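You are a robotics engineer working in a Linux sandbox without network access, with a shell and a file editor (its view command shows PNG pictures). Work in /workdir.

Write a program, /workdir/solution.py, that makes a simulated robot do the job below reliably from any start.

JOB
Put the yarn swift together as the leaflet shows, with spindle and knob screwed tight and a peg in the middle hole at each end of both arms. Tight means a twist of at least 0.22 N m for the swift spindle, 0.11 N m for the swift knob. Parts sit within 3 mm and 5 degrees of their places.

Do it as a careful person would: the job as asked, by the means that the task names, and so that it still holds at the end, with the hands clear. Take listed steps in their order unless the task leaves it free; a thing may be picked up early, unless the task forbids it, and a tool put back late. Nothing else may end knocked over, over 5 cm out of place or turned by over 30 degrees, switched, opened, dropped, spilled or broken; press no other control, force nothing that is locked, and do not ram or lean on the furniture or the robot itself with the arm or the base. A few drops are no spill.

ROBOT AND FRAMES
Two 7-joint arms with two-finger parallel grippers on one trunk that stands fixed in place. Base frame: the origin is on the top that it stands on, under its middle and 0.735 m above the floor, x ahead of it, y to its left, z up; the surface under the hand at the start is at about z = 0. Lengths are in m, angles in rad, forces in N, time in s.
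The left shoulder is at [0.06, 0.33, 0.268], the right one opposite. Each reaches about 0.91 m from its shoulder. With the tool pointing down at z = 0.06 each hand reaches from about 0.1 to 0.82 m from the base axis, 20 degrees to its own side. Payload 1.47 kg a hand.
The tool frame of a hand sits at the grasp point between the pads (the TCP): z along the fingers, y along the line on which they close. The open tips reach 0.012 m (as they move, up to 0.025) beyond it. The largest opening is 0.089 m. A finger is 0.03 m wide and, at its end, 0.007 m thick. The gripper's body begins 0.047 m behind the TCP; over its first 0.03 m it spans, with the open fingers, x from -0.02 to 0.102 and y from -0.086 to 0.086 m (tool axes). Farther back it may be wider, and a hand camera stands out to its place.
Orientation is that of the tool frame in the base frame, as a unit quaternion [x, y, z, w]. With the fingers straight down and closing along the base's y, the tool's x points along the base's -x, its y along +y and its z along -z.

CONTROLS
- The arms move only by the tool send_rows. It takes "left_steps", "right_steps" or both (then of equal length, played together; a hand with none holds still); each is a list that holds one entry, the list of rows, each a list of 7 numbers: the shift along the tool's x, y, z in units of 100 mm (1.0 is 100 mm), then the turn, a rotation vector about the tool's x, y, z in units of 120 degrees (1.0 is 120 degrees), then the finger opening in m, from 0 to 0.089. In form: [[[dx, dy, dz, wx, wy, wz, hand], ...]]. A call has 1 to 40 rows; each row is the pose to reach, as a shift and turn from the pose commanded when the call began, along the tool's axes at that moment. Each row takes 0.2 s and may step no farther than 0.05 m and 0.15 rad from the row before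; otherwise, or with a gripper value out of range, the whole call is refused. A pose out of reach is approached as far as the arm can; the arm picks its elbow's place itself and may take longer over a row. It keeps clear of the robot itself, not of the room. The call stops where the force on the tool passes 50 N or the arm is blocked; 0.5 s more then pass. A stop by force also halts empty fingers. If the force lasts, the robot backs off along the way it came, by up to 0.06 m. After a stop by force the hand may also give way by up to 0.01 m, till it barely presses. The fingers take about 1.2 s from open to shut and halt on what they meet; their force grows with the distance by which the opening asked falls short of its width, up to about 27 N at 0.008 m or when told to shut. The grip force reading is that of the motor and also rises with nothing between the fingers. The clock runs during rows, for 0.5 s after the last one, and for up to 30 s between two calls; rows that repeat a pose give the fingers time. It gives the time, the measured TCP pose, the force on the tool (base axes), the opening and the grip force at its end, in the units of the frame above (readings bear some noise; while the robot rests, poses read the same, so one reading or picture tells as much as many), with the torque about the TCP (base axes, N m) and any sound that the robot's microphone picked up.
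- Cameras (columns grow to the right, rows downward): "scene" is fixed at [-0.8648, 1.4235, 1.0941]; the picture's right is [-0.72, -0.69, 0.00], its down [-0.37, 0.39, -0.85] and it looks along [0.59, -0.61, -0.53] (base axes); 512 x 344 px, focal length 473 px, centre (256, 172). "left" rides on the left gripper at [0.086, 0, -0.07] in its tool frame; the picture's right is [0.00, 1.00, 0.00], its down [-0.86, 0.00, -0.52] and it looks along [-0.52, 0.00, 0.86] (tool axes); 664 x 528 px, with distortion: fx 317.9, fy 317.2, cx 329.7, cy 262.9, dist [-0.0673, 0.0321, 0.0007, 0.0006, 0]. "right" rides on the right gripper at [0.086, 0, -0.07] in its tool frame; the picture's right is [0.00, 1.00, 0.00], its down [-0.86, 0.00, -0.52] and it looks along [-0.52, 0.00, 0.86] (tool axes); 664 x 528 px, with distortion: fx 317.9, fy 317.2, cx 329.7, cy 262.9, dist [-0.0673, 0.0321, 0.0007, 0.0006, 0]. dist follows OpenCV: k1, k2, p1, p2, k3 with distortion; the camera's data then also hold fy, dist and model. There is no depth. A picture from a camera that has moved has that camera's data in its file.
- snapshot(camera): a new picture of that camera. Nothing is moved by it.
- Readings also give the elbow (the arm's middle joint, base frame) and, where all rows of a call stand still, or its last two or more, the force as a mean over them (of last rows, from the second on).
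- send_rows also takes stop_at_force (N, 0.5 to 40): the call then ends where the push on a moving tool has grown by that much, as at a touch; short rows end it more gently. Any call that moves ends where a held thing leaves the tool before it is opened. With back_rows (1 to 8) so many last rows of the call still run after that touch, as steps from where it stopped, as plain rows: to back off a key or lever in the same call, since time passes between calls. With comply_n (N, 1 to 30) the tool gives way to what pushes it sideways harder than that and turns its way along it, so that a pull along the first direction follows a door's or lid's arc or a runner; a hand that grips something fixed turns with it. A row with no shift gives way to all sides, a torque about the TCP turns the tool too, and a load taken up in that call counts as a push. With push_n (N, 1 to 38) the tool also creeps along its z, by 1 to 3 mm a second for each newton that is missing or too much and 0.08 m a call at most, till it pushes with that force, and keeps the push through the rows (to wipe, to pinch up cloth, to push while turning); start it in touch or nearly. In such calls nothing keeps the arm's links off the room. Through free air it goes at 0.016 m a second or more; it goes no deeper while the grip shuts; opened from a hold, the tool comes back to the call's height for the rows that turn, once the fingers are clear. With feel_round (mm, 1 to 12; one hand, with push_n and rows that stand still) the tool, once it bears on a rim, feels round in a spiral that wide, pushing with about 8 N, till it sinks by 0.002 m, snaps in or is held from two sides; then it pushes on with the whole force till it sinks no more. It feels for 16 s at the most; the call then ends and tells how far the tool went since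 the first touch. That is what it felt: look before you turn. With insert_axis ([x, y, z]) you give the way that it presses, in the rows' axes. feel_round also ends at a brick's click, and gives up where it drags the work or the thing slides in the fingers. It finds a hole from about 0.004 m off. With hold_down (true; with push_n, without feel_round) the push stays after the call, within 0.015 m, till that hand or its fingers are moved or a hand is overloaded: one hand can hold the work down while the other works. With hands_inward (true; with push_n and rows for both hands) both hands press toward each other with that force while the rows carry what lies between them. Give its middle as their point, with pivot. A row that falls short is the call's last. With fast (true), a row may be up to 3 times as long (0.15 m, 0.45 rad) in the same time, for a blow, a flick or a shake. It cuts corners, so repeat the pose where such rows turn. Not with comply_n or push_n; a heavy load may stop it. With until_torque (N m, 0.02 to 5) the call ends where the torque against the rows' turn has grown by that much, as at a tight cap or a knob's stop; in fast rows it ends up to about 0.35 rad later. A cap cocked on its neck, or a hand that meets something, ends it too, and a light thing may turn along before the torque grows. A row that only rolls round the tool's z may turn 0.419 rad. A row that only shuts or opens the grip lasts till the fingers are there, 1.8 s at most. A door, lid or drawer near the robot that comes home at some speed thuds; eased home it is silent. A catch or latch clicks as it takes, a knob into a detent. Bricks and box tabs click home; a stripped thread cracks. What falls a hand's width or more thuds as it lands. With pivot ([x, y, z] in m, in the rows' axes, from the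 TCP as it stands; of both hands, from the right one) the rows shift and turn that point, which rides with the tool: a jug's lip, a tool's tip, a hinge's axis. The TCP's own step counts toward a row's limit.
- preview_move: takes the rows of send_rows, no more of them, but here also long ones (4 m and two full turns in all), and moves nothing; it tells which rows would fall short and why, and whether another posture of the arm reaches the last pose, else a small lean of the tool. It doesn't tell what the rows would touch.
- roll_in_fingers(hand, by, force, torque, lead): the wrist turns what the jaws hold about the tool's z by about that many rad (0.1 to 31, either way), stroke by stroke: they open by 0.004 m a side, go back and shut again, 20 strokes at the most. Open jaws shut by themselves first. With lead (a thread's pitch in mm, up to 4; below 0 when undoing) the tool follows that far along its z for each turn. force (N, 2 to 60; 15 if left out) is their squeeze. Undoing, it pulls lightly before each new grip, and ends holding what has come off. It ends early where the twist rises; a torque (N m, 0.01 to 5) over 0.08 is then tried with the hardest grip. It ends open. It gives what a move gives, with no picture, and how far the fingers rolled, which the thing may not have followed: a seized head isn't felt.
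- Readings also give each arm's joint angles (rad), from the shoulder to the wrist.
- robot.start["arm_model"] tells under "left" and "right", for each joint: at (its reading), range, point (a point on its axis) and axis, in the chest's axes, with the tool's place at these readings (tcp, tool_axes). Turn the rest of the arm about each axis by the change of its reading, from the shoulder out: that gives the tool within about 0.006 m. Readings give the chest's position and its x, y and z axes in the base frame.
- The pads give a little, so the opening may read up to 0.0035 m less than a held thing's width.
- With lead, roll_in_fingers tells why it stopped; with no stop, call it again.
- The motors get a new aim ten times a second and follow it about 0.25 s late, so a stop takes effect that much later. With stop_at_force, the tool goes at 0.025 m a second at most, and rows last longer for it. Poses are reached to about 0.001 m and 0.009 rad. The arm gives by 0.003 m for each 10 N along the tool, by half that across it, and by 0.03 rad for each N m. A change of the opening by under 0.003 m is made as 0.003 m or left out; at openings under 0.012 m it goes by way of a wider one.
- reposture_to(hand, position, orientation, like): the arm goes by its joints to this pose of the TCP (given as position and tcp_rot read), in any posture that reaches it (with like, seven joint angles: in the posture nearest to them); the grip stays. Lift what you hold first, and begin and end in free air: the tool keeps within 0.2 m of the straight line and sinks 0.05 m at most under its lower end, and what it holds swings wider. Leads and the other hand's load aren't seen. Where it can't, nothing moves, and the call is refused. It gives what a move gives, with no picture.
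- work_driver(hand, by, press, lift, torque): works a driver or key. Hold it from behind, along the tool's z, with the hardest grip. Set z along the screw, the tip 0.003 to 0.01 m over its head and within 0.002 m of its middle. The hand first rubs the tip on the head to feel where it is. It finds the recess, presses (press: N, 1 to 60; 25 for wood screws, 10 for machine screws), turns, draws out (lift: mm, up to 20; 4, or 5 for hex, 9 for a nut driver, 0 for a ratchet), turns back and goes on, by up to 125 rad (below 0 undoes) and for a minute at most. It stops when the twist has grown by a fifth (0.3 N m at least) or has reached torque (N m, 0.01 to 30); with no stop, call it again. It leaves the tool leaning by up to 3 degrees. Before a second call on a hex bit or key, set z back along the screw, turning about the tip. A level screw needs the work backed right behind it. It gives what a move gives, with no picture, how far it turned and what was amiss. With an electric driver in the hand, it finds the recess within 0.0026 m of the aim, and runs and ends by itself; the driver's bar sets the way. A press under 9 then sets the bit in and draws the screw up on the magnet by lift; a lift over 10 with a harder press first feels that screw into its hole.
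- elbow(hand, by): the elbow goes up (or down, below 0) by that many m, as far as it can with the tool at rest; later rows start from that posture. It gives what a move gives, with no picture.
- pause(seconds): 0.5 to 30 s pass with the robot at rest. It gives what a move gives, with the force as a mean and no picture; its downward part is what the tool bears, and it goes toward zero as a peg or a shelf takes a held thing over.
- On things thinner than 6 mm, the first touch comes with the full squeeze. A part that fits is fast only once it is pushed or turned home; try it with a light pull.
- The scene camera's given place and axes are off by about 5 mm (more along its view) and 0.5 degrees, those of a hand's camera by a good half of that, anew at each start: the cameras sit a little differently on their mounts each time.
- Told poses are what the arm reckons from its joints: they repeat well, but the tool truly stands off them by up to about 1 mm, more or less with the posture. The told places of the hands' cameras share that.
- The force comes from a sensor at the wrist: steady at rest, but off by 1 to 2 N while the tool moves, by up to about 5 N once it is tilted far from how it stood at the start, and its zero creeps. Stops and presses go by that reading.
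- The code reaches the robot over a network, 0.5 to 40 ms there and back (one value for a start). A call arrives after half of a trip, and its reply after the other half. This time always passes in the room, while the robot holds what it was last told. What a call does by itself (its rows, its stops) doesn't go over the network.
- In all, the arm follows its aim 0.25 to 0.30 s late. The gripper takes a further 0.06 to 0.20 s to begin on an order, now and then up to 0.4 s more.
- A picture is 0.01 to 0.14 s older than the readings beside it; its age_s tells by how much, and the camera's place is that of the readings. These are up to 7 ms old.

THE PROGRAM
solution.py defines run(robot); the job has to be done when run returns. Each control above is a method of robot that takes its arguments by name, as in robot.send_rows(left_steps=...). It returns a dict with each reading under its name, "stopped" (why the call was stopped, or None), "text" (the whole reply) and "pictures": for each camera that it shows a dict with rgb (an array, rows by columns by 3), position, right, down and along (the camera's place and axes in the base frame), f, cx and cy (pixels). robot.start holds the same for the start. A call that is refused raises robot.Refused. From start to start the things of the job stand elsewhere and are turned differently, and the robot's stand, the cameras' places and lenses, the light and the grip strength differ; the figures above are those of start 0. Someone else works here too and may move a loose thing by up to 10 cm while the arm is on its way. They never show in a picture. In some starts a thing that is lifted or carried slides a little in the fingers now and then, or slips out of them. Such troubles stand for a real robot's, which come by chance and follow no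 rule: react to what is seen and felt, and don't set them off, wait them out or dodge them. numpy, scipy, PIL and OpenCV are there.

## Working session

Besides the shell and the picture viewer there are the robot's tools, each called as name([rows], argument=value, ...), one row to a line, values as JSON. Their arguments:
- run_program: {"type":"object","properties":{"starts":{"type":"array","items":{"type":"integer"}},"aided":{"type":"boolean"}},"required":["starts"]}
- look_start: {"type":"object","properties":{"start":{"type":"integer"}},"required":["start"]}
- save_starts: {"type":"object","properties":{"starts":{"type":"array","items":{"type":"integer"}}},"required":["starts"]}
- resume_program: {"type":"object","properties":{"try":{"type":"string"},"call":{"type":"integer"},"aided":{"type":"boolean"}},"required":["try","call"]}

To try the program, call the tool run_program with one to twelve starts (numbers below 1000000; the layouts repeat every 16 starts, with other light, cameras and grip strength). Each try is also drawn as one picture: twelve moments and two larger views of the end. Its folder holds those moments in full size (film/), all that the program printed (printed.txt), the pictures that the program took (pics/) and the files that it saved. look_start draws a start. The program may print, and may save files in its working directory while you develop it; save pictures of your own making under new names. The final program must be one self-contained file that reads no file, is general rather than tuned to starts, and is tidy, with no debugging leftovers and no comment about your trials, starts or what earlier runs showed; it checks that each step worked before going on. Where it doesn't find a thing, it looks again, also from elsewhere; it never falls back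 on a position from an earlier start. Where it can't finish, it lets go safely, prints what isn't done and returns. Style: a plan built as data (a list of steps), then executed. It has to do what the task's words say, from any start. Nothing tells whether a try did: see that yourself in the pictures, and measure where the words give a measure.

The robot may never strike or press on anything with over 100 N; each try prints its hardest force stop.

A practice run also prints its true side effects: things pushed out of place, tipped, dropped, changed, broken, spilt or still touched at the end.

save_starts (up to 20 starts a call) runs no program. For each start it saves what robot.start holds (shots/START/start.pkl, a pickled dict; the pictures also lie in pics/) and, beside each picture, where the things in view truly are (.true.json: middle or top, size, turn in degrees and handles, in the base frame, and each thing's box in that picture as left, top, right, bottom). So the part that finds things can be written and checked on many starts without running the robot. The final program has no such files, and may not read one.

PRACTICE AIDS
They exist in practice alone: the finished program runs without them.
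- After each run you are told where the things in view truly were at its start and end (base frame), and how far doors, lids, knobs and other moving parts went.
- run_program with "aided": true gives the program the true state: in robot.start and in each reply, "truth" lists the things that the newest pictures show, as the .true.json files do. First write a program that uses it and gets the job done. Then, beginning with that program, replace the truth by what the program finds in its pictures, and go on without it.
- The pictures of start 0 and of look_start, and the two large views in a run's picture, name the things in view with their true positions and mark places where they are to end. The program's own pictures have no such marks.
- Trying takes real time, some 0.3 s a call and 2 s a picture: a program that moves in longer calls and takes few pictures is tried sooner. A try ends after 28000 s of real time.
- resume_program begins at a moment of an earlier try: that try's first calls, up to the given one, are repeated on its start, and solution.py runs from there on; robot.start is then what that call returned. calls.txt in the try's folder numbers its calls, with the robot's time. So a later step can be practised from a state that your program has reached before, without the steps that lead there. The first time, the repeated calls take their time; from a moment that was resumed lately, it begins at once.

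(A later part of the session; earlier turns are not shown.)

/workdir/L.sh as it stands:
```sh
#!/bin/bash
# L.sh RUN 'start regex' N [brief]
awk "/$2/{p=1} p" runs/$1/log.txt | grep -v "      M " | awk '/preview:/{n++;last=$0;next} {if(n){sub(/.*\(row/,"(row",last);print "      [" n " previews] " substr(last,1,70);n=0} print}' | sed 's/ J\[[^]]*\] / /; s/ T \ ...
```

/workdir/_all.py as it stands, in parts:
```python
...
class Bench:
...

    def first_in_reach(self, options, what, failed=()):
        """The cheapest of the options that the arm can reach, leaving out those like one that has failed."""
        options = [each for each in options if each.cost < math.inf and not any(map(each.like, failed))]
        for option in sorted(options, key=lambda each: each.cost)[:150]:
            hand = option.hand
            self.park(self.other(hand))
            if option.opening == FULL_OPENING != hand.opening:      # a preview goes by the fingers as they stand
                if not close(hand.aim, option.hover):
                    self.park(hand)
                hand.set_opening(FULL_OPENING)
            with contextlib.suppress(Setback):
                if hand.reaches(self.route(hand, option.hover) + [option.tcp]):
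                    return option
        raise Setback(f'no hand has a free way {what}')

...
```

```bash
cd /workdir && grep -E "#(63[4-9]|64[0-6]) " runs/042_start76/log.txt | cut -c7-330; W=150 ./L.sh 042_start67 '^=== STEP 18r1' 200 b | grep -E "first_in|set_down|!!" | sed "s/first_in_reach/FIR/" | head -24; grep -h "search ('peg" runs/0[34]*/log.txt | grep -o "q[01]\.[0-9]*" | sort | uniq -c | tr -s ' \n' ' '
```

```text
#634 1366s send r n21  [352.4 -22.4 180.1] w15.6 F [1.8 0.9 0.3] T [-0.05  0.05  0.31] J[0.2, 0.2, 0.0, 2.4, 1.3, 1.4, -2.6] 
#635 shot 131 right
#636 1390s send r n6  [371.2 -26.7 154.4] w15.6 F [1.5 1.1 0.1] T [-0.04  0.06  0.27] J[0.2, 0.2, 0.0, 2.4, 1.4, 1.3, -2.6] 
#637 shot 132 right
#638 shot 133 right
#639 1394s send r n11 {'stop_at_force': 3} [372.  -25.8 143.8] w15.6 F [1.4 1.2 0.5] T [-0.03  0.05  0.24] J[0.2, 0.2, 0.0, 2.4, 1.4, 1.3, -2.7] 
#640 shot 134 right
#641 1396s send r n9 {'stop_at_force': 3} [372.5 -26.3 141.6] w15.6 F [1.7 1.1 2.1] T [-0.01  0.07  0.29] J[0.2, 0.2, 0.0, 2.4, 1.4, 1.3, -2.7] stopped in row 6 (right hand): TOUCH
#642 shot 135 right
#643 1397s send r n1  [372.  -26.  141.4] w15.6 F [1.9 0.3 3.6] T [-0.05  0.07  0.3 ] J[0.2, 0.2, 0.0, 2.4, 1.4, 1.3, -2.7] 
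#644 shot 136 right
#645 1398s send r n1  [371.7 -26.1 140.2] w29.6 F [1.9 1.2 0.4] T [-0.06  0.07  0.31] J[0.2, 0.2, 0.0, 2.4, 1.4, 1.3, -2.7] heard: thud
#646 1400s send r n5  [372.1 -25.9 191. ] w29.6 F [1.5 1.  0.3] T [-0.04  0.05  0.25] J[0.2, 0.1, 0.0, 2.5, 1.4, 1.4, -2.5] 
    FIR to the peg 4: L [0.46, -0.6, 0.16, -3.14, 0.0, 0.0] c0.50 0.038  0.1s
  ! FIR no hand has a free way to the peg 4
    FIR to the peg 4: R [0.52, 0.7, 0.04, -1.01, 0.35, 0.22] c7.62 0.038 INDIRECT 0.1s
    FIR to the peg 4: R [0.52, 0.7, 0.04, -1.0, 0.35, 0.23] c6.90 0.038 INDIRECT 0.0s
    FIR to set the peg 4 down: R [0.37, 0.34, 0.04, -1.43, 0.36, 0.05] c0.87   0.4s
    set_down  0.6s
    FIR to the peg 4: R [0.37, 0.34, 0.04, -4.57, 0.25, 0.04] c5.37 0.038 INDIRECT 0.0s
    FIR to the peg 4: R [0.37, 0.34, 0.04, -4.57, 0.25, 0.03] c4.89 0.038 INDIRECT 0.0s
    FIR to set the peg 4 down: R [0.37, 0.34, 0.04, -4.57, 0.25, 0.03] c0.10   0.4s
    set_down  0.6s
    FIR to the peg 4: R [0.37, 0.34, 0.04, -4.57, 0.25, 0.03] c4.89 0.038 INDIRECT 0.0s
    FIR to the peg 4: R [0.37, 0.34, 0.04, -4.57, 0.25, 0.03] c4.88 0.038 INDIRECT 0.0s
    FIR to set the peg 4 down: R [0.37, 0.34, 0.04, -4.57, 0.25, 0.03] c0.10   0.4s
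    set_down  0.6s
  !! the peg 4 cannot be gripped so that it reaches its place
    FIR to the peg 4: R [0.37, 0.34, 0.04, -4.57, 0.25, 0.04] c5.38 0.038 INDIRECT 0.0s
    FIR to the peg 4: R [0.37, 0.33, 0.04, -4.57, 0.25, 0.04] c4.88 0.038 INDIRECT 0.0s
    FIR to set the peg 4 down: R [0.37, 0.34, 0.04, -4.58, 0.24, 0.03] c0.10   0.4s
    set_down  0.6s
    FIR to the peg 4: R [0.37, 0.33, 0.04, -4.58, 0.25, 0.03] c4.89 0.038 INDIRECT 0.0s
    FIR to the peg 4: R [0.37, 0.34, 0.04, -4.58, 0.25, 0.03] c4.88 0.038 INDIRECT 0.0s
    FIR to set the peg 4 down: R [0.37, 0.34, 0.04, -4.58, 0.24, 0.03] c0.10   0.4s
    set_down  0.6s
    FIR to the peg 4: R [0.37, 0.33, 0.04, -4.58, 0.25, 0.03] c4.89 0.038 INDIRECT 0.0s
 1 q0.55 1 q0.56 2 q0.57 1 q0.58 1 q0.62 2 q0.65 2 q0.66 2 q0.67 1 q0.72 1 q0.74 1 q0.77 2 q0.78 1 q0.80 3 q0.81 2 q0.82 1 q0.83 3 q0.84 3 q0.85 3 q0.86 5 q0.87 7 q0.88 12 q0.89 15 q0.90 24 q0.91 27 q0.92 15 q0.93 13 q0.94 18 q0.95 8 q0.96 4 q0.97 8 q0.98 3 q1.00 
```

```bash
cd /workdir && for r in $(grep -l slipped runs/0[34]*/log.txt); do grep -B7 -E "^  !! .*slipped" $r | grep -E "send|close_on|!!" | sed 's/ F \[.*J\[[^]]*\]//; s/close_on.*/GRIP/; s/^ *//; s/ slipped.*//' | tr '\n' '|' | sed 's/send //g; s/  */ /g; s/|!! the \([a-z ]*[0-9]*\)|/ <\1>\n/g' | sed "s/^.*GRIP|//; s/^/${r:5:11} /" | cut -c1-230; done
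```

```text
032_start34 #57 154s r n6 [192.8 195.5 58.4] w0.0 F [-0.1 -0.1 0.1] T [ 0.01 -0.02 0. ] stopped in row 6 (right hand): the held thing left the tool; the commanded pose is now the measured one <upper foot>
032_start34 #83 208s r n7 [192.4 194.4 57.3] w32.0 F [ 0.2 -0.2 -0.6] T [ 0. 0.02 -0.01] |#85 210s r n20 [235.2 152.4 89.4] w0.0 F [-0.3 -0.1 -0.1] T [ 0. -0.04 -0.01] stopped in row 4 (right hand): the held thing left the tool; t
032_start36 #201 480s l n7 [ 81.3 465.3 48.5] w29.2 F [ 0.1 -0.8 -0.1] T [ 0.12 0.01 -0.01] |#203 485s l n22 [411.9 264.6 156.2] w0.0 F [ 0.5 -0.2 0.3] T [ 0.04 0.08 -0.02] heard: thud | stopped in row 22 (left hand): the held thi
032_start36 #338 778s l n6 [170.1 352.6 48.7] w30.0 F [ 0.3 0. -0.3] T [ 0.02 0.06 -0.01] |#340 780s l n20 [374. 271. 153.] w0.0 F [ 0.6 -0.2 0. ] T [ 0.04 0.09 -0.01] heard: thud | stopped in row 11 (left hand): the held thing le
032_start41 #96 218s l n7 [339.7 389.8 65.4] w10.1 F [-4.9 2.9 19.2] T [0. 0.15 0.07]  <spindle>
032_start41 #213 479s l n6 [113.6 445.6 48.6] w30.0 F [ 0.1 -0.1 0.2] T [ 0.03 0.02 -0.02] |#215 483s l n22 [389. 280. 155.8] w0.0 F [-0.1 -0.3 0.3] T [0.03 0. 0. ] heard: thud | stopped in row 19 (left hand): the held thing left 
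032_start44 #59 149s l n6 [190.4 -10.4 56. ] w32.0 F [ 0. 0. -0.9] T [ 0.01 0.02 -0.02] |#61 151s l n13 [227.1 -62.2 92. ] w0.0 F [0. 0.2 0. ] T [-0.04 -0.01 -0.02] stopped in row 5 (left hand): the held thing left the tool; the c
032_start44 #295 680s l n6 [129.2 233.9 40. ] w0.0 F [-0.1 -0.5 0.4] T [ 0.04 0.01 -0.01] stopped in row 3 (left hand): the held thing left the tool; the commanded pose is now the measured one <upper ring>
032_start45 #59 156s l n7 [140.7 121.9 56.1] w32.0 F [ 0. 0.5 -0.7] T [-0.04 -0.01 0. ] |#61 157s l n21 [159. 69.4 97.5] w0.0 F [ 0.1 0.2 -0.1] T [-0.04 0.01 0. ] stopped in row 5 (left hand): the held thing left the tool; the com
035_start39 #63 144s l n6 [167.2 335.3 44.4] w0.0 left hand out of reach, approached as far as the arm can: row 2 (row 2: the arm would meet the robot's body; short by 0.006 m and 0.0 rad) | stopped in row 3 (left hand): the held 
037_start47 #178 412s l n6 [238.3 366. 58.1] w29.2 |#180 413s l n22 [337.5 369.4 149. ] w0.0 stopped in row 5 (left hand): the held thing left the tool; the commanded pose is now the measured one <lower ring>
037_start51 #59 137s l n6 [294.9 425. 55.5] w32.0 |#61 139s l n22 [347.1 390.2 93.2] w0.0 stopped in row 5 (left hand): the held thing left the tool; the commanded pose is now the measured one <upper foot>
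037_start51 #86 187s l n6 [312.1 361. 56.1] w32.0 |#88 188s l n20 [349. 334. 94.7] w0.0 stopped in row 4 (left hand): the held thing left the tool; the commanded pose is now the measured one <upper foot>
042_start75 #471 996s l n7 [ 338.9 -207.1 123.1] w19.2 |#473 999s l n18 [481.5 74.6 201.3] w0.0 stopped in row 13 (left hand): the held thing left the tool; the commanded pose is now the measured one <peg 4>
042_start77 #224 526s l n6 [351. 363.4 57.9] w0.0 stopped in row 6 (left hand): the held thing left the tool; the commanded pose is now the measured one <lower arm>
```

```bash
cd /workdir && ls && wc -l src/* && cat src/a_geom.py src/b_see.py
```

```text
L.sh
_all.py
build.py
dev.py
e1.py
e2.py
e3.py
e4.py
e40.py
e41.py
e5.py
e6.py
e7.py
e8.py
ed.py
final_041.py
lg.py
lib0.py
lib1.py
mk.py
mock.py
mont.py
o1.txt
o2.txt
parts1.py
pics
pv.py
pv2.py
runs
sh.py
shim.py
shots
solution.py
src
src_017
src_020
src_027
src_032
src_037
src_041
src_042
st.py
start0
t1.py
t10.py
t11.py
t12.py
t13.py
t14.py
t15.py
t16.py
t17.py
t18.py
t19.py
t2.py
t20.py
t21.py
t22.py
t23.py
t24.py
t25.py
t26.py
t27.py
t28.py
t29.py
t3.py
t30.py
t31.py
t32.py
t33.py
t34.py
t35.py
t36.py
t37.py
t4.py
t42.py
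t5.py
t6.py
t7.py
t8.py
t9.py
tab.py
tr.sh
vis1.py
x1.py
x18.py
x19.py
x21.py
x22.py
x23.py
x24.py
x25.py
x26.py
x27.py
x28.py
x29.py
x30.py
x31.py
x33.py
x34.py
x35.py
x36.py
xw.py
  223 src/a_geom.py
  268 src/b_see.py
  189 src/c_find.py
  267 src/d_hand.py
  369 src/e_work.py
  409 src/f_job.py
 1725 total
"""Put the yarn swift together.

The hand cameras find the parts and measure them by fitting their known outlines to the pictures.
Grasps and paths are checked against a height map of what was seen, and every fit is made by feel.
PLAN, at the end of the file, lists the steps; run() carries them out.  Units: m, rad, N, N m.
"""
import contextlib
import functools
import itertools
import math
from dataclasses import dataclass, replace

import cv2
import numpy as np
from scipy.spatial.transform import Rotation

PI = math.pi
inv = np.linalg.inv
norm = np.linalg.norm


class Setback(Exception):
    """Something did not go as meant; the message tells what was seen or felt."""


# ---------------------------------------------------------------- poses (4 x 4 matrices)

def pose(place=(0, 0, 0), turn=(0, 0, 0)):
    result = np.eye(4)
    result[:3, :3] = cv2.Rodrigues(np.array(turn, float))[0]
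    result[:3, 3] = place
    return result


def shift(x=0.0, y=0.0, z=0.0):
    return pose((x, y, z))


def about(x=0.0, y=0.0, z=0.0):
    return pose(turn=(x, y, z))


def apply(frame, points):
    """Points given in a frame, or in each of a stack of frames, as seen from outside."""
    return np.asarray(points) @ np.swapaxes(frame[..., :3, :3], -1, -2) + frame[..., None, :3, 3]


def placed(frame, place):
    return shift(*(place - frame[:3, 3])) @ frame


def turn_of(frame):
    return Rotation.from_matrix(frame[:3, :3]).as_rotvec()


def apart(a, b):
    """Distance and angle between two poses."""
    return norm(a[:3, 3] - b[:3, 3]), norm(turn_of(inv(a) @ b))


def close(a, b):
    distance, angle = apart(a, b)
    return distance < 0.012 and angle < 0.12


def wrap(angle, period=2 * PI):
    return (angle + period / 2) % period - period / 2


def heading(vector):
    return math.atan2(vector[1], vector[0])


def lean(axis):
    """The shortest turn that takes the vertical to this axis."""
    pivot = np.array([-axis[1], axis[0], 0.0])
    size = norm(pivot)
    return pivot / size * math.atan2(size, axis[2]) if size > 1e-9 else np.array([PI * (axis[2] < 0), 0, 0])


def tilt(frame):
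    return norm(lean(frame[:3, 2]))


def levelled(frame, share=1.0):
    """The frame with that share of its tilt taken out."""
    return placed(pose(turn=-share * lean(frame[:3, 2])) @ frame, frame[:3, 3])


DOWN = about(y=PI)


def tool(yaw, pitch=0.0):
    """The tool pointing down; a negative pitch leans the wrist toward the camera's side."""
    return about(z=yaw) @ about(y=pitch) @ DOWN


def between(start, end, share):
    return shift(*share * (end - start)[:3, 3]) @ start @ about(*share * turn_of(inv(start) @ end))


def line(start, end, step, turn_step=0.13):
    """Poses along the straight way from one pose to another."""
    distance, angle = apart(start, end)
    count = max(1, math.ceil(distance / step), math.ceil(angle / turn_step))
    return [between(start, end, k / count) for k in range(1, count + 1)]


# ---------------------------------------------------------------- the parts

# A paint is two colour directions; going into a thing, the colour grows along one of them.
PAINTS = {
    'red': ((1.0, -1.2, 0.0), (1.0, -1.2, 0.0)),
    'pale': ((0.4, 0.9, -0.6), (0.4, 0.9, -0.6)),
    'white': ((0.0, 0.1, 0.9), (-0.8, 0.0, 0.8)),
    'steel': ((0.0, 0.2, 0.6), (-0.8, 0.0, 0.6)),
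    'green': ((-0.9, 0.4, 0.0), (-0.9, 0.4, 0.0)),
    'bore': ((-0.4, -0.4, -0.2), (-0.4, -0.4, -0.2)),
    'crease': ((0.4, 0.3, 0.1), (-0.4, -0.3, -0.1)),
}


def box(xs, ys, zs):
    return np.array(list(itertools.product(xs, ys, zs)), float)


def surface(sides, spacing):
    """Points all over the faces of a box."""
    points = box(*(np.linspace(*side, math.ceil(abs(side[1] - side[0]) / spacing) + 1) for side in sides))
    return points[((points == points.min(0)) | (points == points.max(0))).any(1)]


def circle(radius, z, x=0.0, count=36):
    angles = np.arange(count) * 2 * PI / count
    return np.column_stack([x + radius * np.cos(angles), radius * np.sin(angles), np.full(count, z)])


def lathe(*profile):
    return np.vstack([circle(radius, z) for radius, z in profile])


@dataclass(frozen=True, eq=False)
class Shape:
    """A part, upright as in the finished swift, with its origin in the middle of the face it sits on."""
    solids: tuple           # convex pieces: (corners, paint)
    bores: tuple = ()       # holes seen from above: (x, z, radius), the middle one first
    width: float = 0.0      # between the fingers
    height: float = 0.0     # of the piece that is gripped
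    length: float = 0.0     # of a bar, along x; 0 for a round part
    notch_up: bool = False

    @property
    def corners(self):
        return np.vstack([corners for corners, _ in self.solids])

    def skin(self):
        """Points all over the part."""
        pieces = []
        for corners, _ in self.solids:
            points = surface(np.column_stack([corners.min(0), corners.max(0)]), 0.012)
            if not self.length:
                points[:, :2] /= (norm(points[:, :2], axis=1, keepdims=True) / corners[:, 0].max()).clip(1)
            pieces.append(points)
        return np.vstack(pieces)


def bar(length, width, height, paint, notch_up, bore, peg_holes=()):
    sides, gap = (-width / 2, width / 2), width / 2 + 0.0004
    whole, notched = ((0, height / 2), (height / 2, height))[::1 if notch_up else -1]
    solids = [box((end * gap, end * length / 2), sides, notched) for end in (-1, 1)]
    solids.append(box((-length / 2, length / 2), sides, whole))
    bores = [(0.0, height / 2 if notch_up else height, bore)]
    bores += [(end * x, height, 0.00515) for end in (-1, 1) for x in peg_holes]
    return Shape(tuple((solid, paint) for solid in solids), tuple(bores), width, height, length, notch_up)


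PEG_HOLES = (0.109, 0.145, 0.181)
LOWER_FOOT = bar(0.24, 0.032, 0.022, 'red', True, 0.0035)
UPPER_FOOT = bar(0.24, 0.032, 0.022, 'red', False, 0.0043)
LOWER_ARM = bar(0.4, 0.028, 0.018, 'pale', True, 0.0043, PEG_HOLES)
UPPER_ARM = bar(0.4, 0.028, 0.018, 'pale', False, 0.0043, PEG_HOLES)
ARMS = (LOWER_ARM, UPPER_ARM)
RING = Shape(((lathe((0.0144, 0), (0.015, 0.0006), (0.015, 0.0074), (0.0144, 0.008)), 'white'),),
             ((0.0, 0.007, 0.0043),), 0.03, 0.008)
KNOB = Shape(((lathe((0.0135, 0), (0.0161, 0.0005), (0.0161, 0.02), (0.007, 0.0232), (0, 0.024)), 'red'),),
             (), 0.032, 0.024)
SPINDLE = Shape(((lathe((0.0157, 0), (0.017, 0.0013), (0.017, 0.0231), (0.0157, 0.0244)), 'red'),
                 (lathe((0.0022, -0.0165), (0.0032, -0.0155), (0.0032, 0)), 'steel'),
                 (lathe((0.0034, 0.0244), (0.0034, 0.068), (0.0024, 0.069)), 'steel')), (), 0.034, 0.0244)
PEG = Shape(((lathe((0.008, 0), (0.008, 0.079)), 'red'),
             (lathe((0.0094, 0), (0.0094, 0.009), (0.008, 0.013)), 'red'),
             (lathe((0.008, 0.0737), (0.0099, 0.079), (0.0099, 0.0833), (0.0089, 0.085)), 'red'),
             (lathe((0.0034, -0.016), (0.0049, -0.0145), (0.0049, 0)), 'red')), (), 0.016, 0.085)
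BOARD_TOP, RACK_TOP, LEAFLET_TOP = 0.009, 0.027, 0.275
BOARD = Shape(((box((-0.46, 0.46), (-0.15, 0.15), (0, BOARD_TOP)), 'green'),), (), 0.3, BOARD_TOP, 0.92)
RACK = Shape(((box((-0.09, 0.09), (-0.016, 0.016), (0, 0.018)), 'pale'),), (), 0.032, 0.018, 0.18)
BLOCK = Shape(((box((-0.018, 0.018), (-0.018, 0.018), (0, 0.018)), 'pale'),), ((0.0, 0.018, 0.0045),),
              0.036, 0.018, 0.036)


@dataclass(eq=False)
class Part:
    name: str
    shape: Shape
    pose: np.ndarray = None     # None while it is not known
    base: 'Part' = None         # what it is mounted on; None while it is loose
    astray: bool = False        # whether pose is in doubt

    @property
    def middle(self):
        return apply(self.pose, [(0, 0, self.shape.height / 2)])[0]

    def at(self, frame):
        return replace(self, pose=frame)

    def skin(self):
        return apply(self.pose, self.shape.skin)

    def gap(self, points, axes=3):
        """How far the nearest of the points lies from the box round the part; with 2 axes, as seen from above."""
        local, corners = apply(inv(self.pose), points), self.shape.corners
        return norm((local - local.clip(corners.min(0), corners.max(0)))[:, :axes], axis=1).min()
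# ---------------------------------------------------------------- pictures

SHOULDERS = {'left': np.array([0.06, 0.33, 0.268]), 'right': np.array([0.06, -0.33, 0.268])}
# The robot's own pieces on the table, as convex solids: the arms' bases and the mast between them.
STANDS = [*(lathe((radius, 0), (radius, top)) + shoulder * (1, 1, 0)
            for shoulder in SHOULDERS.values() for radius, top in ((0.062, 0.012), (0.049, 0.5))),
          lathe((0.047, 0), (0.04, 0.06)), box((-0.13, 0.07), (-0.025, 0.025), (0.09, 0.105)),
          lathe((0.018, 0.1), (0.018, 0.5)) - (0.007, 0, 0)]


def finger_reach(opening):
    """How far the finger tips stand beyond the TCP."""
    return float(np.interp(opening, (0.03, 0.04, 0.05, 0.07, 0.089), (0.025, 0.024, 0.0229, 0.0186, 0.0121)))


def finger_boxes(opening):
    """The fingers and their links in the tool's frame, as (xs, ys, zs)."""
    inner, tip = opening / 2, finger_reach(opening)
    pieces = ((0.015, 0.007, 0.0, 0.02), (0.015, 0.013, 0.018, 0.04), (0.018, 0.024, 0.036, 0.06),
              (0.018, 0.045, 0.055, 0.085))
    return [((-wide, wide), (side * inner, side * (inner + thick)), (tip - end, tip - start))
            for side in (-1, 1) for wide, thick, start, end in pieces]


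class View:
    """A picture of a hand camera.  mount is that camera's correction: a shift and a turn in its own axes."""

    def __init__(self, picture, mount, tcp, opening):
        self.image = cv2.GaussianBlur(picture['rgb'].astype(np.float32), (0, 0), 0.7)
        axes = np.column_stack([picture['right'], picture['down'], picture['along']])
        self.told = pose(picture['position'], Rotation.from_matrix(axes).as_rotvec())
        self.focal = np.array([picture['f'], picture.get('fy', picture['f'])])
        self.centre = np.array([picture['cx'], picture['cy']])
        self.distortion = picture.get('dist', (0, 0, 0, 0, 0))
        self.mount, self.tcp, self.opening = mount, tcp, opening
        self.refresh()

    def refresh(self):
        """Take up the present correction, and mask what the gripper hides."""
        self.camera = self.told @ pose(self.mount[:3], self.mount[3:])
        self.free = np.ones(self.image.shape[:2], np.uint8)
        for piece in finger_boxes(self.opening):
            self.paint(self.free, apply(self.tcp, box(*piece)), 0)
        self.free[-50:] = 0
        self.free = cv2.erode(self.free, np.ones((5, 5), np.uint8), borderValue=0)

    def paint(self, image, corners, value):
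        if self.depth(corners).min() > 0.005:
            cv2.fillConvexPoly(image, cv2.convexHull(self.project(corners).round().astype(np.int32)), value)

    def depth(self, points):
        return (points - self.camera[:3, 3]) @ self.camera[:3, 2]

    def rays(self, points):
        local = (points - self.camera[:3, 3]) @ self.camera[:3, :3]
        return local[..., :2] / np.maximum(local[..., 2:], 0.005)

    def project(self, points):
        k1, k2, p1, p2, k3 = self.distortion
        x, y = np.moveaxis(self.rays(points), -1, 0)
        r = np.minimum(x * x + y * y, 2.5)
        gain = 1 + r * (k1 + r * (k2 + r * k3))
        bent = [x * gain + 2 * p1 * x * y + p2 * (r + 2 * x * x), y * gain + 2 * p2 * x * y + p1 * (r + 2 * y * y)]
        return np.stack(bent, -1) * self.focal + self.centre

    def sample(self, image, pixels):
        """Values of an image at a 2-d array of pixel places; 0 outside it."""
        return cv2.remap(image, pixels.clip(-9, 9999).astype(np.float32), None, cv2.INTER_LINEAR)

    def shows(self, pixels):
        return self.sample(self.free, pixels) > 0


# ---------------------------------------------------------------- fitting outlines

FLAT = (0.01, 0.01, 0.0003, 0.002, 0.002, 0.2)      # how far a pose may be off: x, y, z and turns about them
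LEANING = (0.01, 0.01, 0.004, 0.3, 0.3, 0.2)
STANDING = (0.01, 0.01, 0.0003, 0.3, 0.3, 0.2)
LEVEL = (0.005, 0.005, 1e-6, 1e-6, 1e-6, 0.05)
ROCKING = (0.002, 0.002, 0.0003, 0.01, 0.03, 0.02)
IN_PLACE = (0.003, 0.003, 0.0003, 0.04, 0.04, 0.04)
BETWEEN_FINGERS = (0.003, 0.003, 0.0005, 0.005, 0.005, 0.03)
IN_FINGERS = (0.002, 0.001, 0.0005, 0.01, 0.05, 0.01)    # along and about the tool's axes
SLIDING = (0.006, 0.001, 0.004, 0.02, 0.2, 0.02)
MOUNT_SLACK = (0.003, 0.003, 0.005, 0.006, 0.006, 0.006)
PICTURE_DRIFT = 1.0                                 # pixels


class Silhouette:
    """The outline of a convex solid in a view."""

    def __init__(self, view, corners, paint):
        rays = view.rays(corners)
        order = cv2.convexHull((rays * 1000).astype(np.float32), returnPoints=False).ravel()
        sides = np.roll(rays[order], -1, 0) - rays[order]
        self.corners, self.paint, self.top = corners[order], paint, corners[:, 2].max()
        self.depths = np.maximum(view.depth(self.corners), 0.005)
        self.lengths = norm(sides, axis=1) + 1e-12
        self.normals = np.column_stack([sides[:, 1], -sides[:, 0]]) / self.lengths[:, None]
        self.offsets = (rays[order] * self.normals).sum(1)

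    def points(self, spacing):
        """Points of the solid, evenly spread along the outline, and its outward normals there."""
        ends = np.concatenate([[0], np.cumsum(np.minimum(self.lengths, 3))])
        along = np.arange(spacing / 2, ends[-1], spacing)
        side = np.searchsorted(ends, along) - 1
        following = (side + 1) % len(self.corners)
        share = (along - ends[side]) / np.diff(ends)[side]
        near, far = (1 - share) / self.depths[side], share / self.depths[following]
        share = (far / (near + far))[:, None]
        return self.corners[side] * (1 - share) + self.corners[following] * share, self.normals[side]

    def covers(self, rays):
        return (rays @ self.normals.T - self.offsets).max(1) < 0


def silhouettes(view, part):
    return [Silhouette(view, apply(part.pose, corners), paint) for corners, paint in part.shape.solids]


BORDER, CREASE, FAINT = 0, -1, -2       # labels of outline points; k > 0 is the rim of the kth bore


def outline(view, part, own, foreign):
    """Where a part should show edges: points, outward normals, paints and labels."""
    shape, pixel, to_part = part.shape, 1 / view.focal[0], inv(part.pose)
    facing = np.sign(apply(to_part, [view.camera[:3, 3]])[0, 2])
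    pieces = []
    for solid, (corners, paint) in zip(own, shape.solids):
        covers = [each for each in own if each is not solid] + foreign
        pieces.append((solid, 4 * pixel, FAINT if paint == 'steel' else BORDER, covers, None))
        if paint != 'steel' and shape is not BOARD:
            rim = corners if shape.length else corners[norm(corners[:, :2], axis=1) > 0.88 * corners[:, 0].max()]
            face = rim[facing * rim[:, 2] > (facing * rim[:, 2]).max() - 0.0015]
            pieces.append((Silhouette(view, apply(part.pose, face), 'crease'), 4 * pixel,
                           CREASE if shape.length else FAINT, covers, solid))
    for label, (x, z, radius) in enumerate(shape.bores, 1):
        rim = Silhouette(view, apply(part.pose, circle(radius, z, x)), 'bore')
        pieces.append((rim, rim.lengths.sum() / 16, label, foreign, None))
    found = []
    for piece, spacing, label, covers, within in pieces:
        points, normals = piece.points(spacing)
        if len(points):
            keep = view.shows(view.project(points)[None])[0] & (view.depth(points) > 0.02)
            rays, out = view.rays(points), 1.5 * pixel * normals
            for cover in covers:
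                keep &= ~(cover.covers(rays + out) & (cover.paint == piece.paint))
                keep &= ~((cover.covers(rays + out) | cover.covers(rays - out)) & (cover.top > points[:, 2] + 0.001))
            if within is not None:
                keep &= within.covers(rays + 2 * out)
            if shape.length and shape is not BOARD:     # a bar's lower edges are lost in its shadow
                keep &= np.abs(apply(to_part, points)[:, 2] - shape.height * (facing < 0)) > 0.001
            count = keep.sum()
            found.append((points[keep], normals[keep], np.tile(PAINTS[piece.paint], (count, 1, 1)),
                          np.full(count, label), np.full(count, piece.paint in ('bore', 'crease'))))
    return [np.concatenate(column) for column in zip(*found)]


def find_edges(view, pixels, normals, paints, by_brightness, reach):
    """Offset and strength of the likeliest edge along each normal, within reach pixels."""
    steps = np.arange(-reach - 2, reach + 2.01, 0.5)
    lines = pixels[:, None] + steps[None, :, None] * normals[:, None]
    across = (normals[:, ::-1] * (-1, 1))[:, None]
    colour = sum(view.sample(view.image, lines + k * across) for k in (-1.2, 0, 1.2)) / 3
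    slope = np.einsum('nsc,npc->nsp', colour[:, :-2] - colour[:, 2:], paints).max(2)
    free = view.shows(lines)
    peak = free[:, :-2] & free[:, 2:] & (slope >= np.roll(slope, 1, 1)) & (slope > np.roll(slope, -1, 1))
    peak[:, [0, -1]] = False
    index, steps = np.arange(1, len(steps) - 1), steps[1:-1]
    inner, outer = (colour[:, (index + k).clip(0, len(index) + 1)] + 4 for k in (-3, 3))
    light_in, light_out = inner.sum(2, keepdims=True), outer.sum(2, keepdims=True)
    change = norm(inner / light_in - outer / light_out, axis=2) + 0.08 * np.abs(np.log(light_in / light_out))[..., 0]
    score = np.where(by_brightness[:, None], slope, change * np.sqrt((slope / 12).clip(0, 1)))
    best = (score * peak * np.exp(-0.6 * (steps / reach) ** 2)).argmax(1).clip(1, len(steps) - 2)
    rows = np.arange(len(best))
    before, at, after = (slope[rows, best + k] for k in (-1, 0, 1))
    offset = steps[best] + (0.25 * (before - after) / np.minimum(before - 2 * at + after, -1e-6)).clip(-0.3, 0.3)
    return offset, at * peak[rows, best]


@dataclass
class Fit:
    parts: list         # at their fitted poses
    marks: np.ndarray   # per outline point: view, part, label, whether on an edge, whether red just inside

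    def share(self, view=None, part=None, label=None):
        """The share of the chosen outline points that lie on an edge."""
        marks = self.marks[(self.marks[:, 2] != FAINT) | (self.marks[:, 3] > 0)]
        for column, wanted in enumerate((view, part, label)):
            if wanted is not None:
                marks = marks[marks[:, column] == wanted]
        return marks[:, 3].sum() / max(len(marks), 12)

    @property
    def quality(self):
        """From 0 to 1: how well the first part fits, by its edges, its middle hole and its colour."""
        shape, own = self.parts[0].shape, self.marks[(self.marks[:, 1] == 0) & (self.marks[:, 2] == BORDER)]
        edges = (self.share(part=0) + max((self.share(view, 0) for view in set(own[:, 0])), default=0)) / 2
        red = own[:, 4].sum() / max(len(own), 1)
        plausible = red > 0.3 if shape.solids[0][1] == 'red' else red < 0.6
        return (0.6 * edges + 0.4 * self.share(part=0, label=1) if shape.bores else edges) * (1 if plausible else 0.5)

    @property
    def pose(self):
        return self.parts[0].pose


def fit(parts, views, slack, frame=None, swing=0.0, reach=8, others=(), mount=None):
    """Move the parts as one body, about the frame's origin and axes, till their outlines lie on the views' edges.

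    The swift's arms may also swing singly about the frame's z.  Others only hide things.  A given mount is fitted too.
    The unknowns are: the body's pose, the swings, a small drift of each picture, and the mount.
    """
    frame = parts[0].pose if frame is None else frame
    local = [inv(frame) @ part.pose for part in parts]
    swings = [max(swing * (part.shape in ARMS), 1e-7) for part in parts]
    drifts = [PICTURE_DRIFT if len(views) > 1 else 1e-3] * 2 * len(views)
    slack = np.concatenate([slack, swings, drifts, MOUNT_SLACK if mount is not None else []])
    state = np.concatenate([np.zeros(6 + len(swings) + len(drifts)), mount if mount is not None else []])
    drift = state[6 + len(swings):][:len(drifts)].reshape(-1, 2)
    hiding = [[solid for other in others for solid in silhouettes(view, other)] for view in views]

    def moved():
        body = frame @ pose(state[:3], state[3:6])
        return body, [part.at(body @ about(z=state[6 + k]) @ local[k]) for k, part in enumerate(parts)]

    marks = np.zeros((0, 5), int)
    for span in [r for r in (20, 14, 11, 8, 6, 4) if r <= reach] + [3, 2, 2]:
        body, now = moved()
        rows, edges, labels, reds = [], [], [], []
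        for v, view in enumerate(views):
            solids = [silhouettes(view, part) for part in now]
            for k, part in enumerate(now):
                foreign = hiding[v] + [solid for j, group in enumerate(solids) if j != k for solid in group]
                edge = outline(view, part, solids[k], foreign)
                if not edge or len(edge[0]) < 3:
                    continue
                points, normals, paints, label, by_brightness = edge
                pixels = view.project(points)
                pull = ((view.project(points + 1e-5 * np.eye(3)[:, None]) - pixels) * normals).sum(2).T / 1e-5
                twist = np.cross(points - body[:3, 3], pull) @ body[:3, :3]
                row = [pull @ frame[:3, :3], twist, twist[:, 2:] * (np.arange(len(parts)) == k),
                       np.kron(np.arange(len(views)) == v, normals)]
                if mount is not None:
                    axes = view.camera[:3, :3]
                    row += [-pull @ axes, -np.cross(points - view.camera[:3, 3], pull) @ axes]
                rows.append(np.hstack(row))
                edges.append(find_edges(view, pixels + drift[v], normals, paints, by_brightness, span))
                labels += [(v, k, each) for each in label]
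                inside = view.sample(view.image, (pixels + drift[v] - 2.5 * normals)[None])[0] + 3
                reds += list(inside[:, 0] > 1.35 * inside[:, 1])
        if not rows:
            break
        rows, (offset, strength) = np.vstack(rows), np.hstack(edges)
        step = np.zeros(len(state))
        for round_ in range(6):
            scale = max(0.6, span / (1 + round_) / 1.5)
            miss = (offset - rows @ step) / scale
            weight = ((strength - 2) / 8).clip(0, 1) / (1 + miss ** 2) ** 2 / (2 * scale) ** 2
            step = np.linalg.solve(rows.T @ (rows * weight[:, None]) + np.diag(slack ** -2.0),
                                   rows.T @ (weight * offset) - state / slack ** 2)
        state += step
        marks = np.column_stack([labels, (np.abs(offset - rows @ step) < 1.3) & (strength > 4), reds])
        if mount is not None:
            mount[:] = state[-6:]
            for view in views:
                view.refresh()
    return Fit(moved()[1], marks)
```

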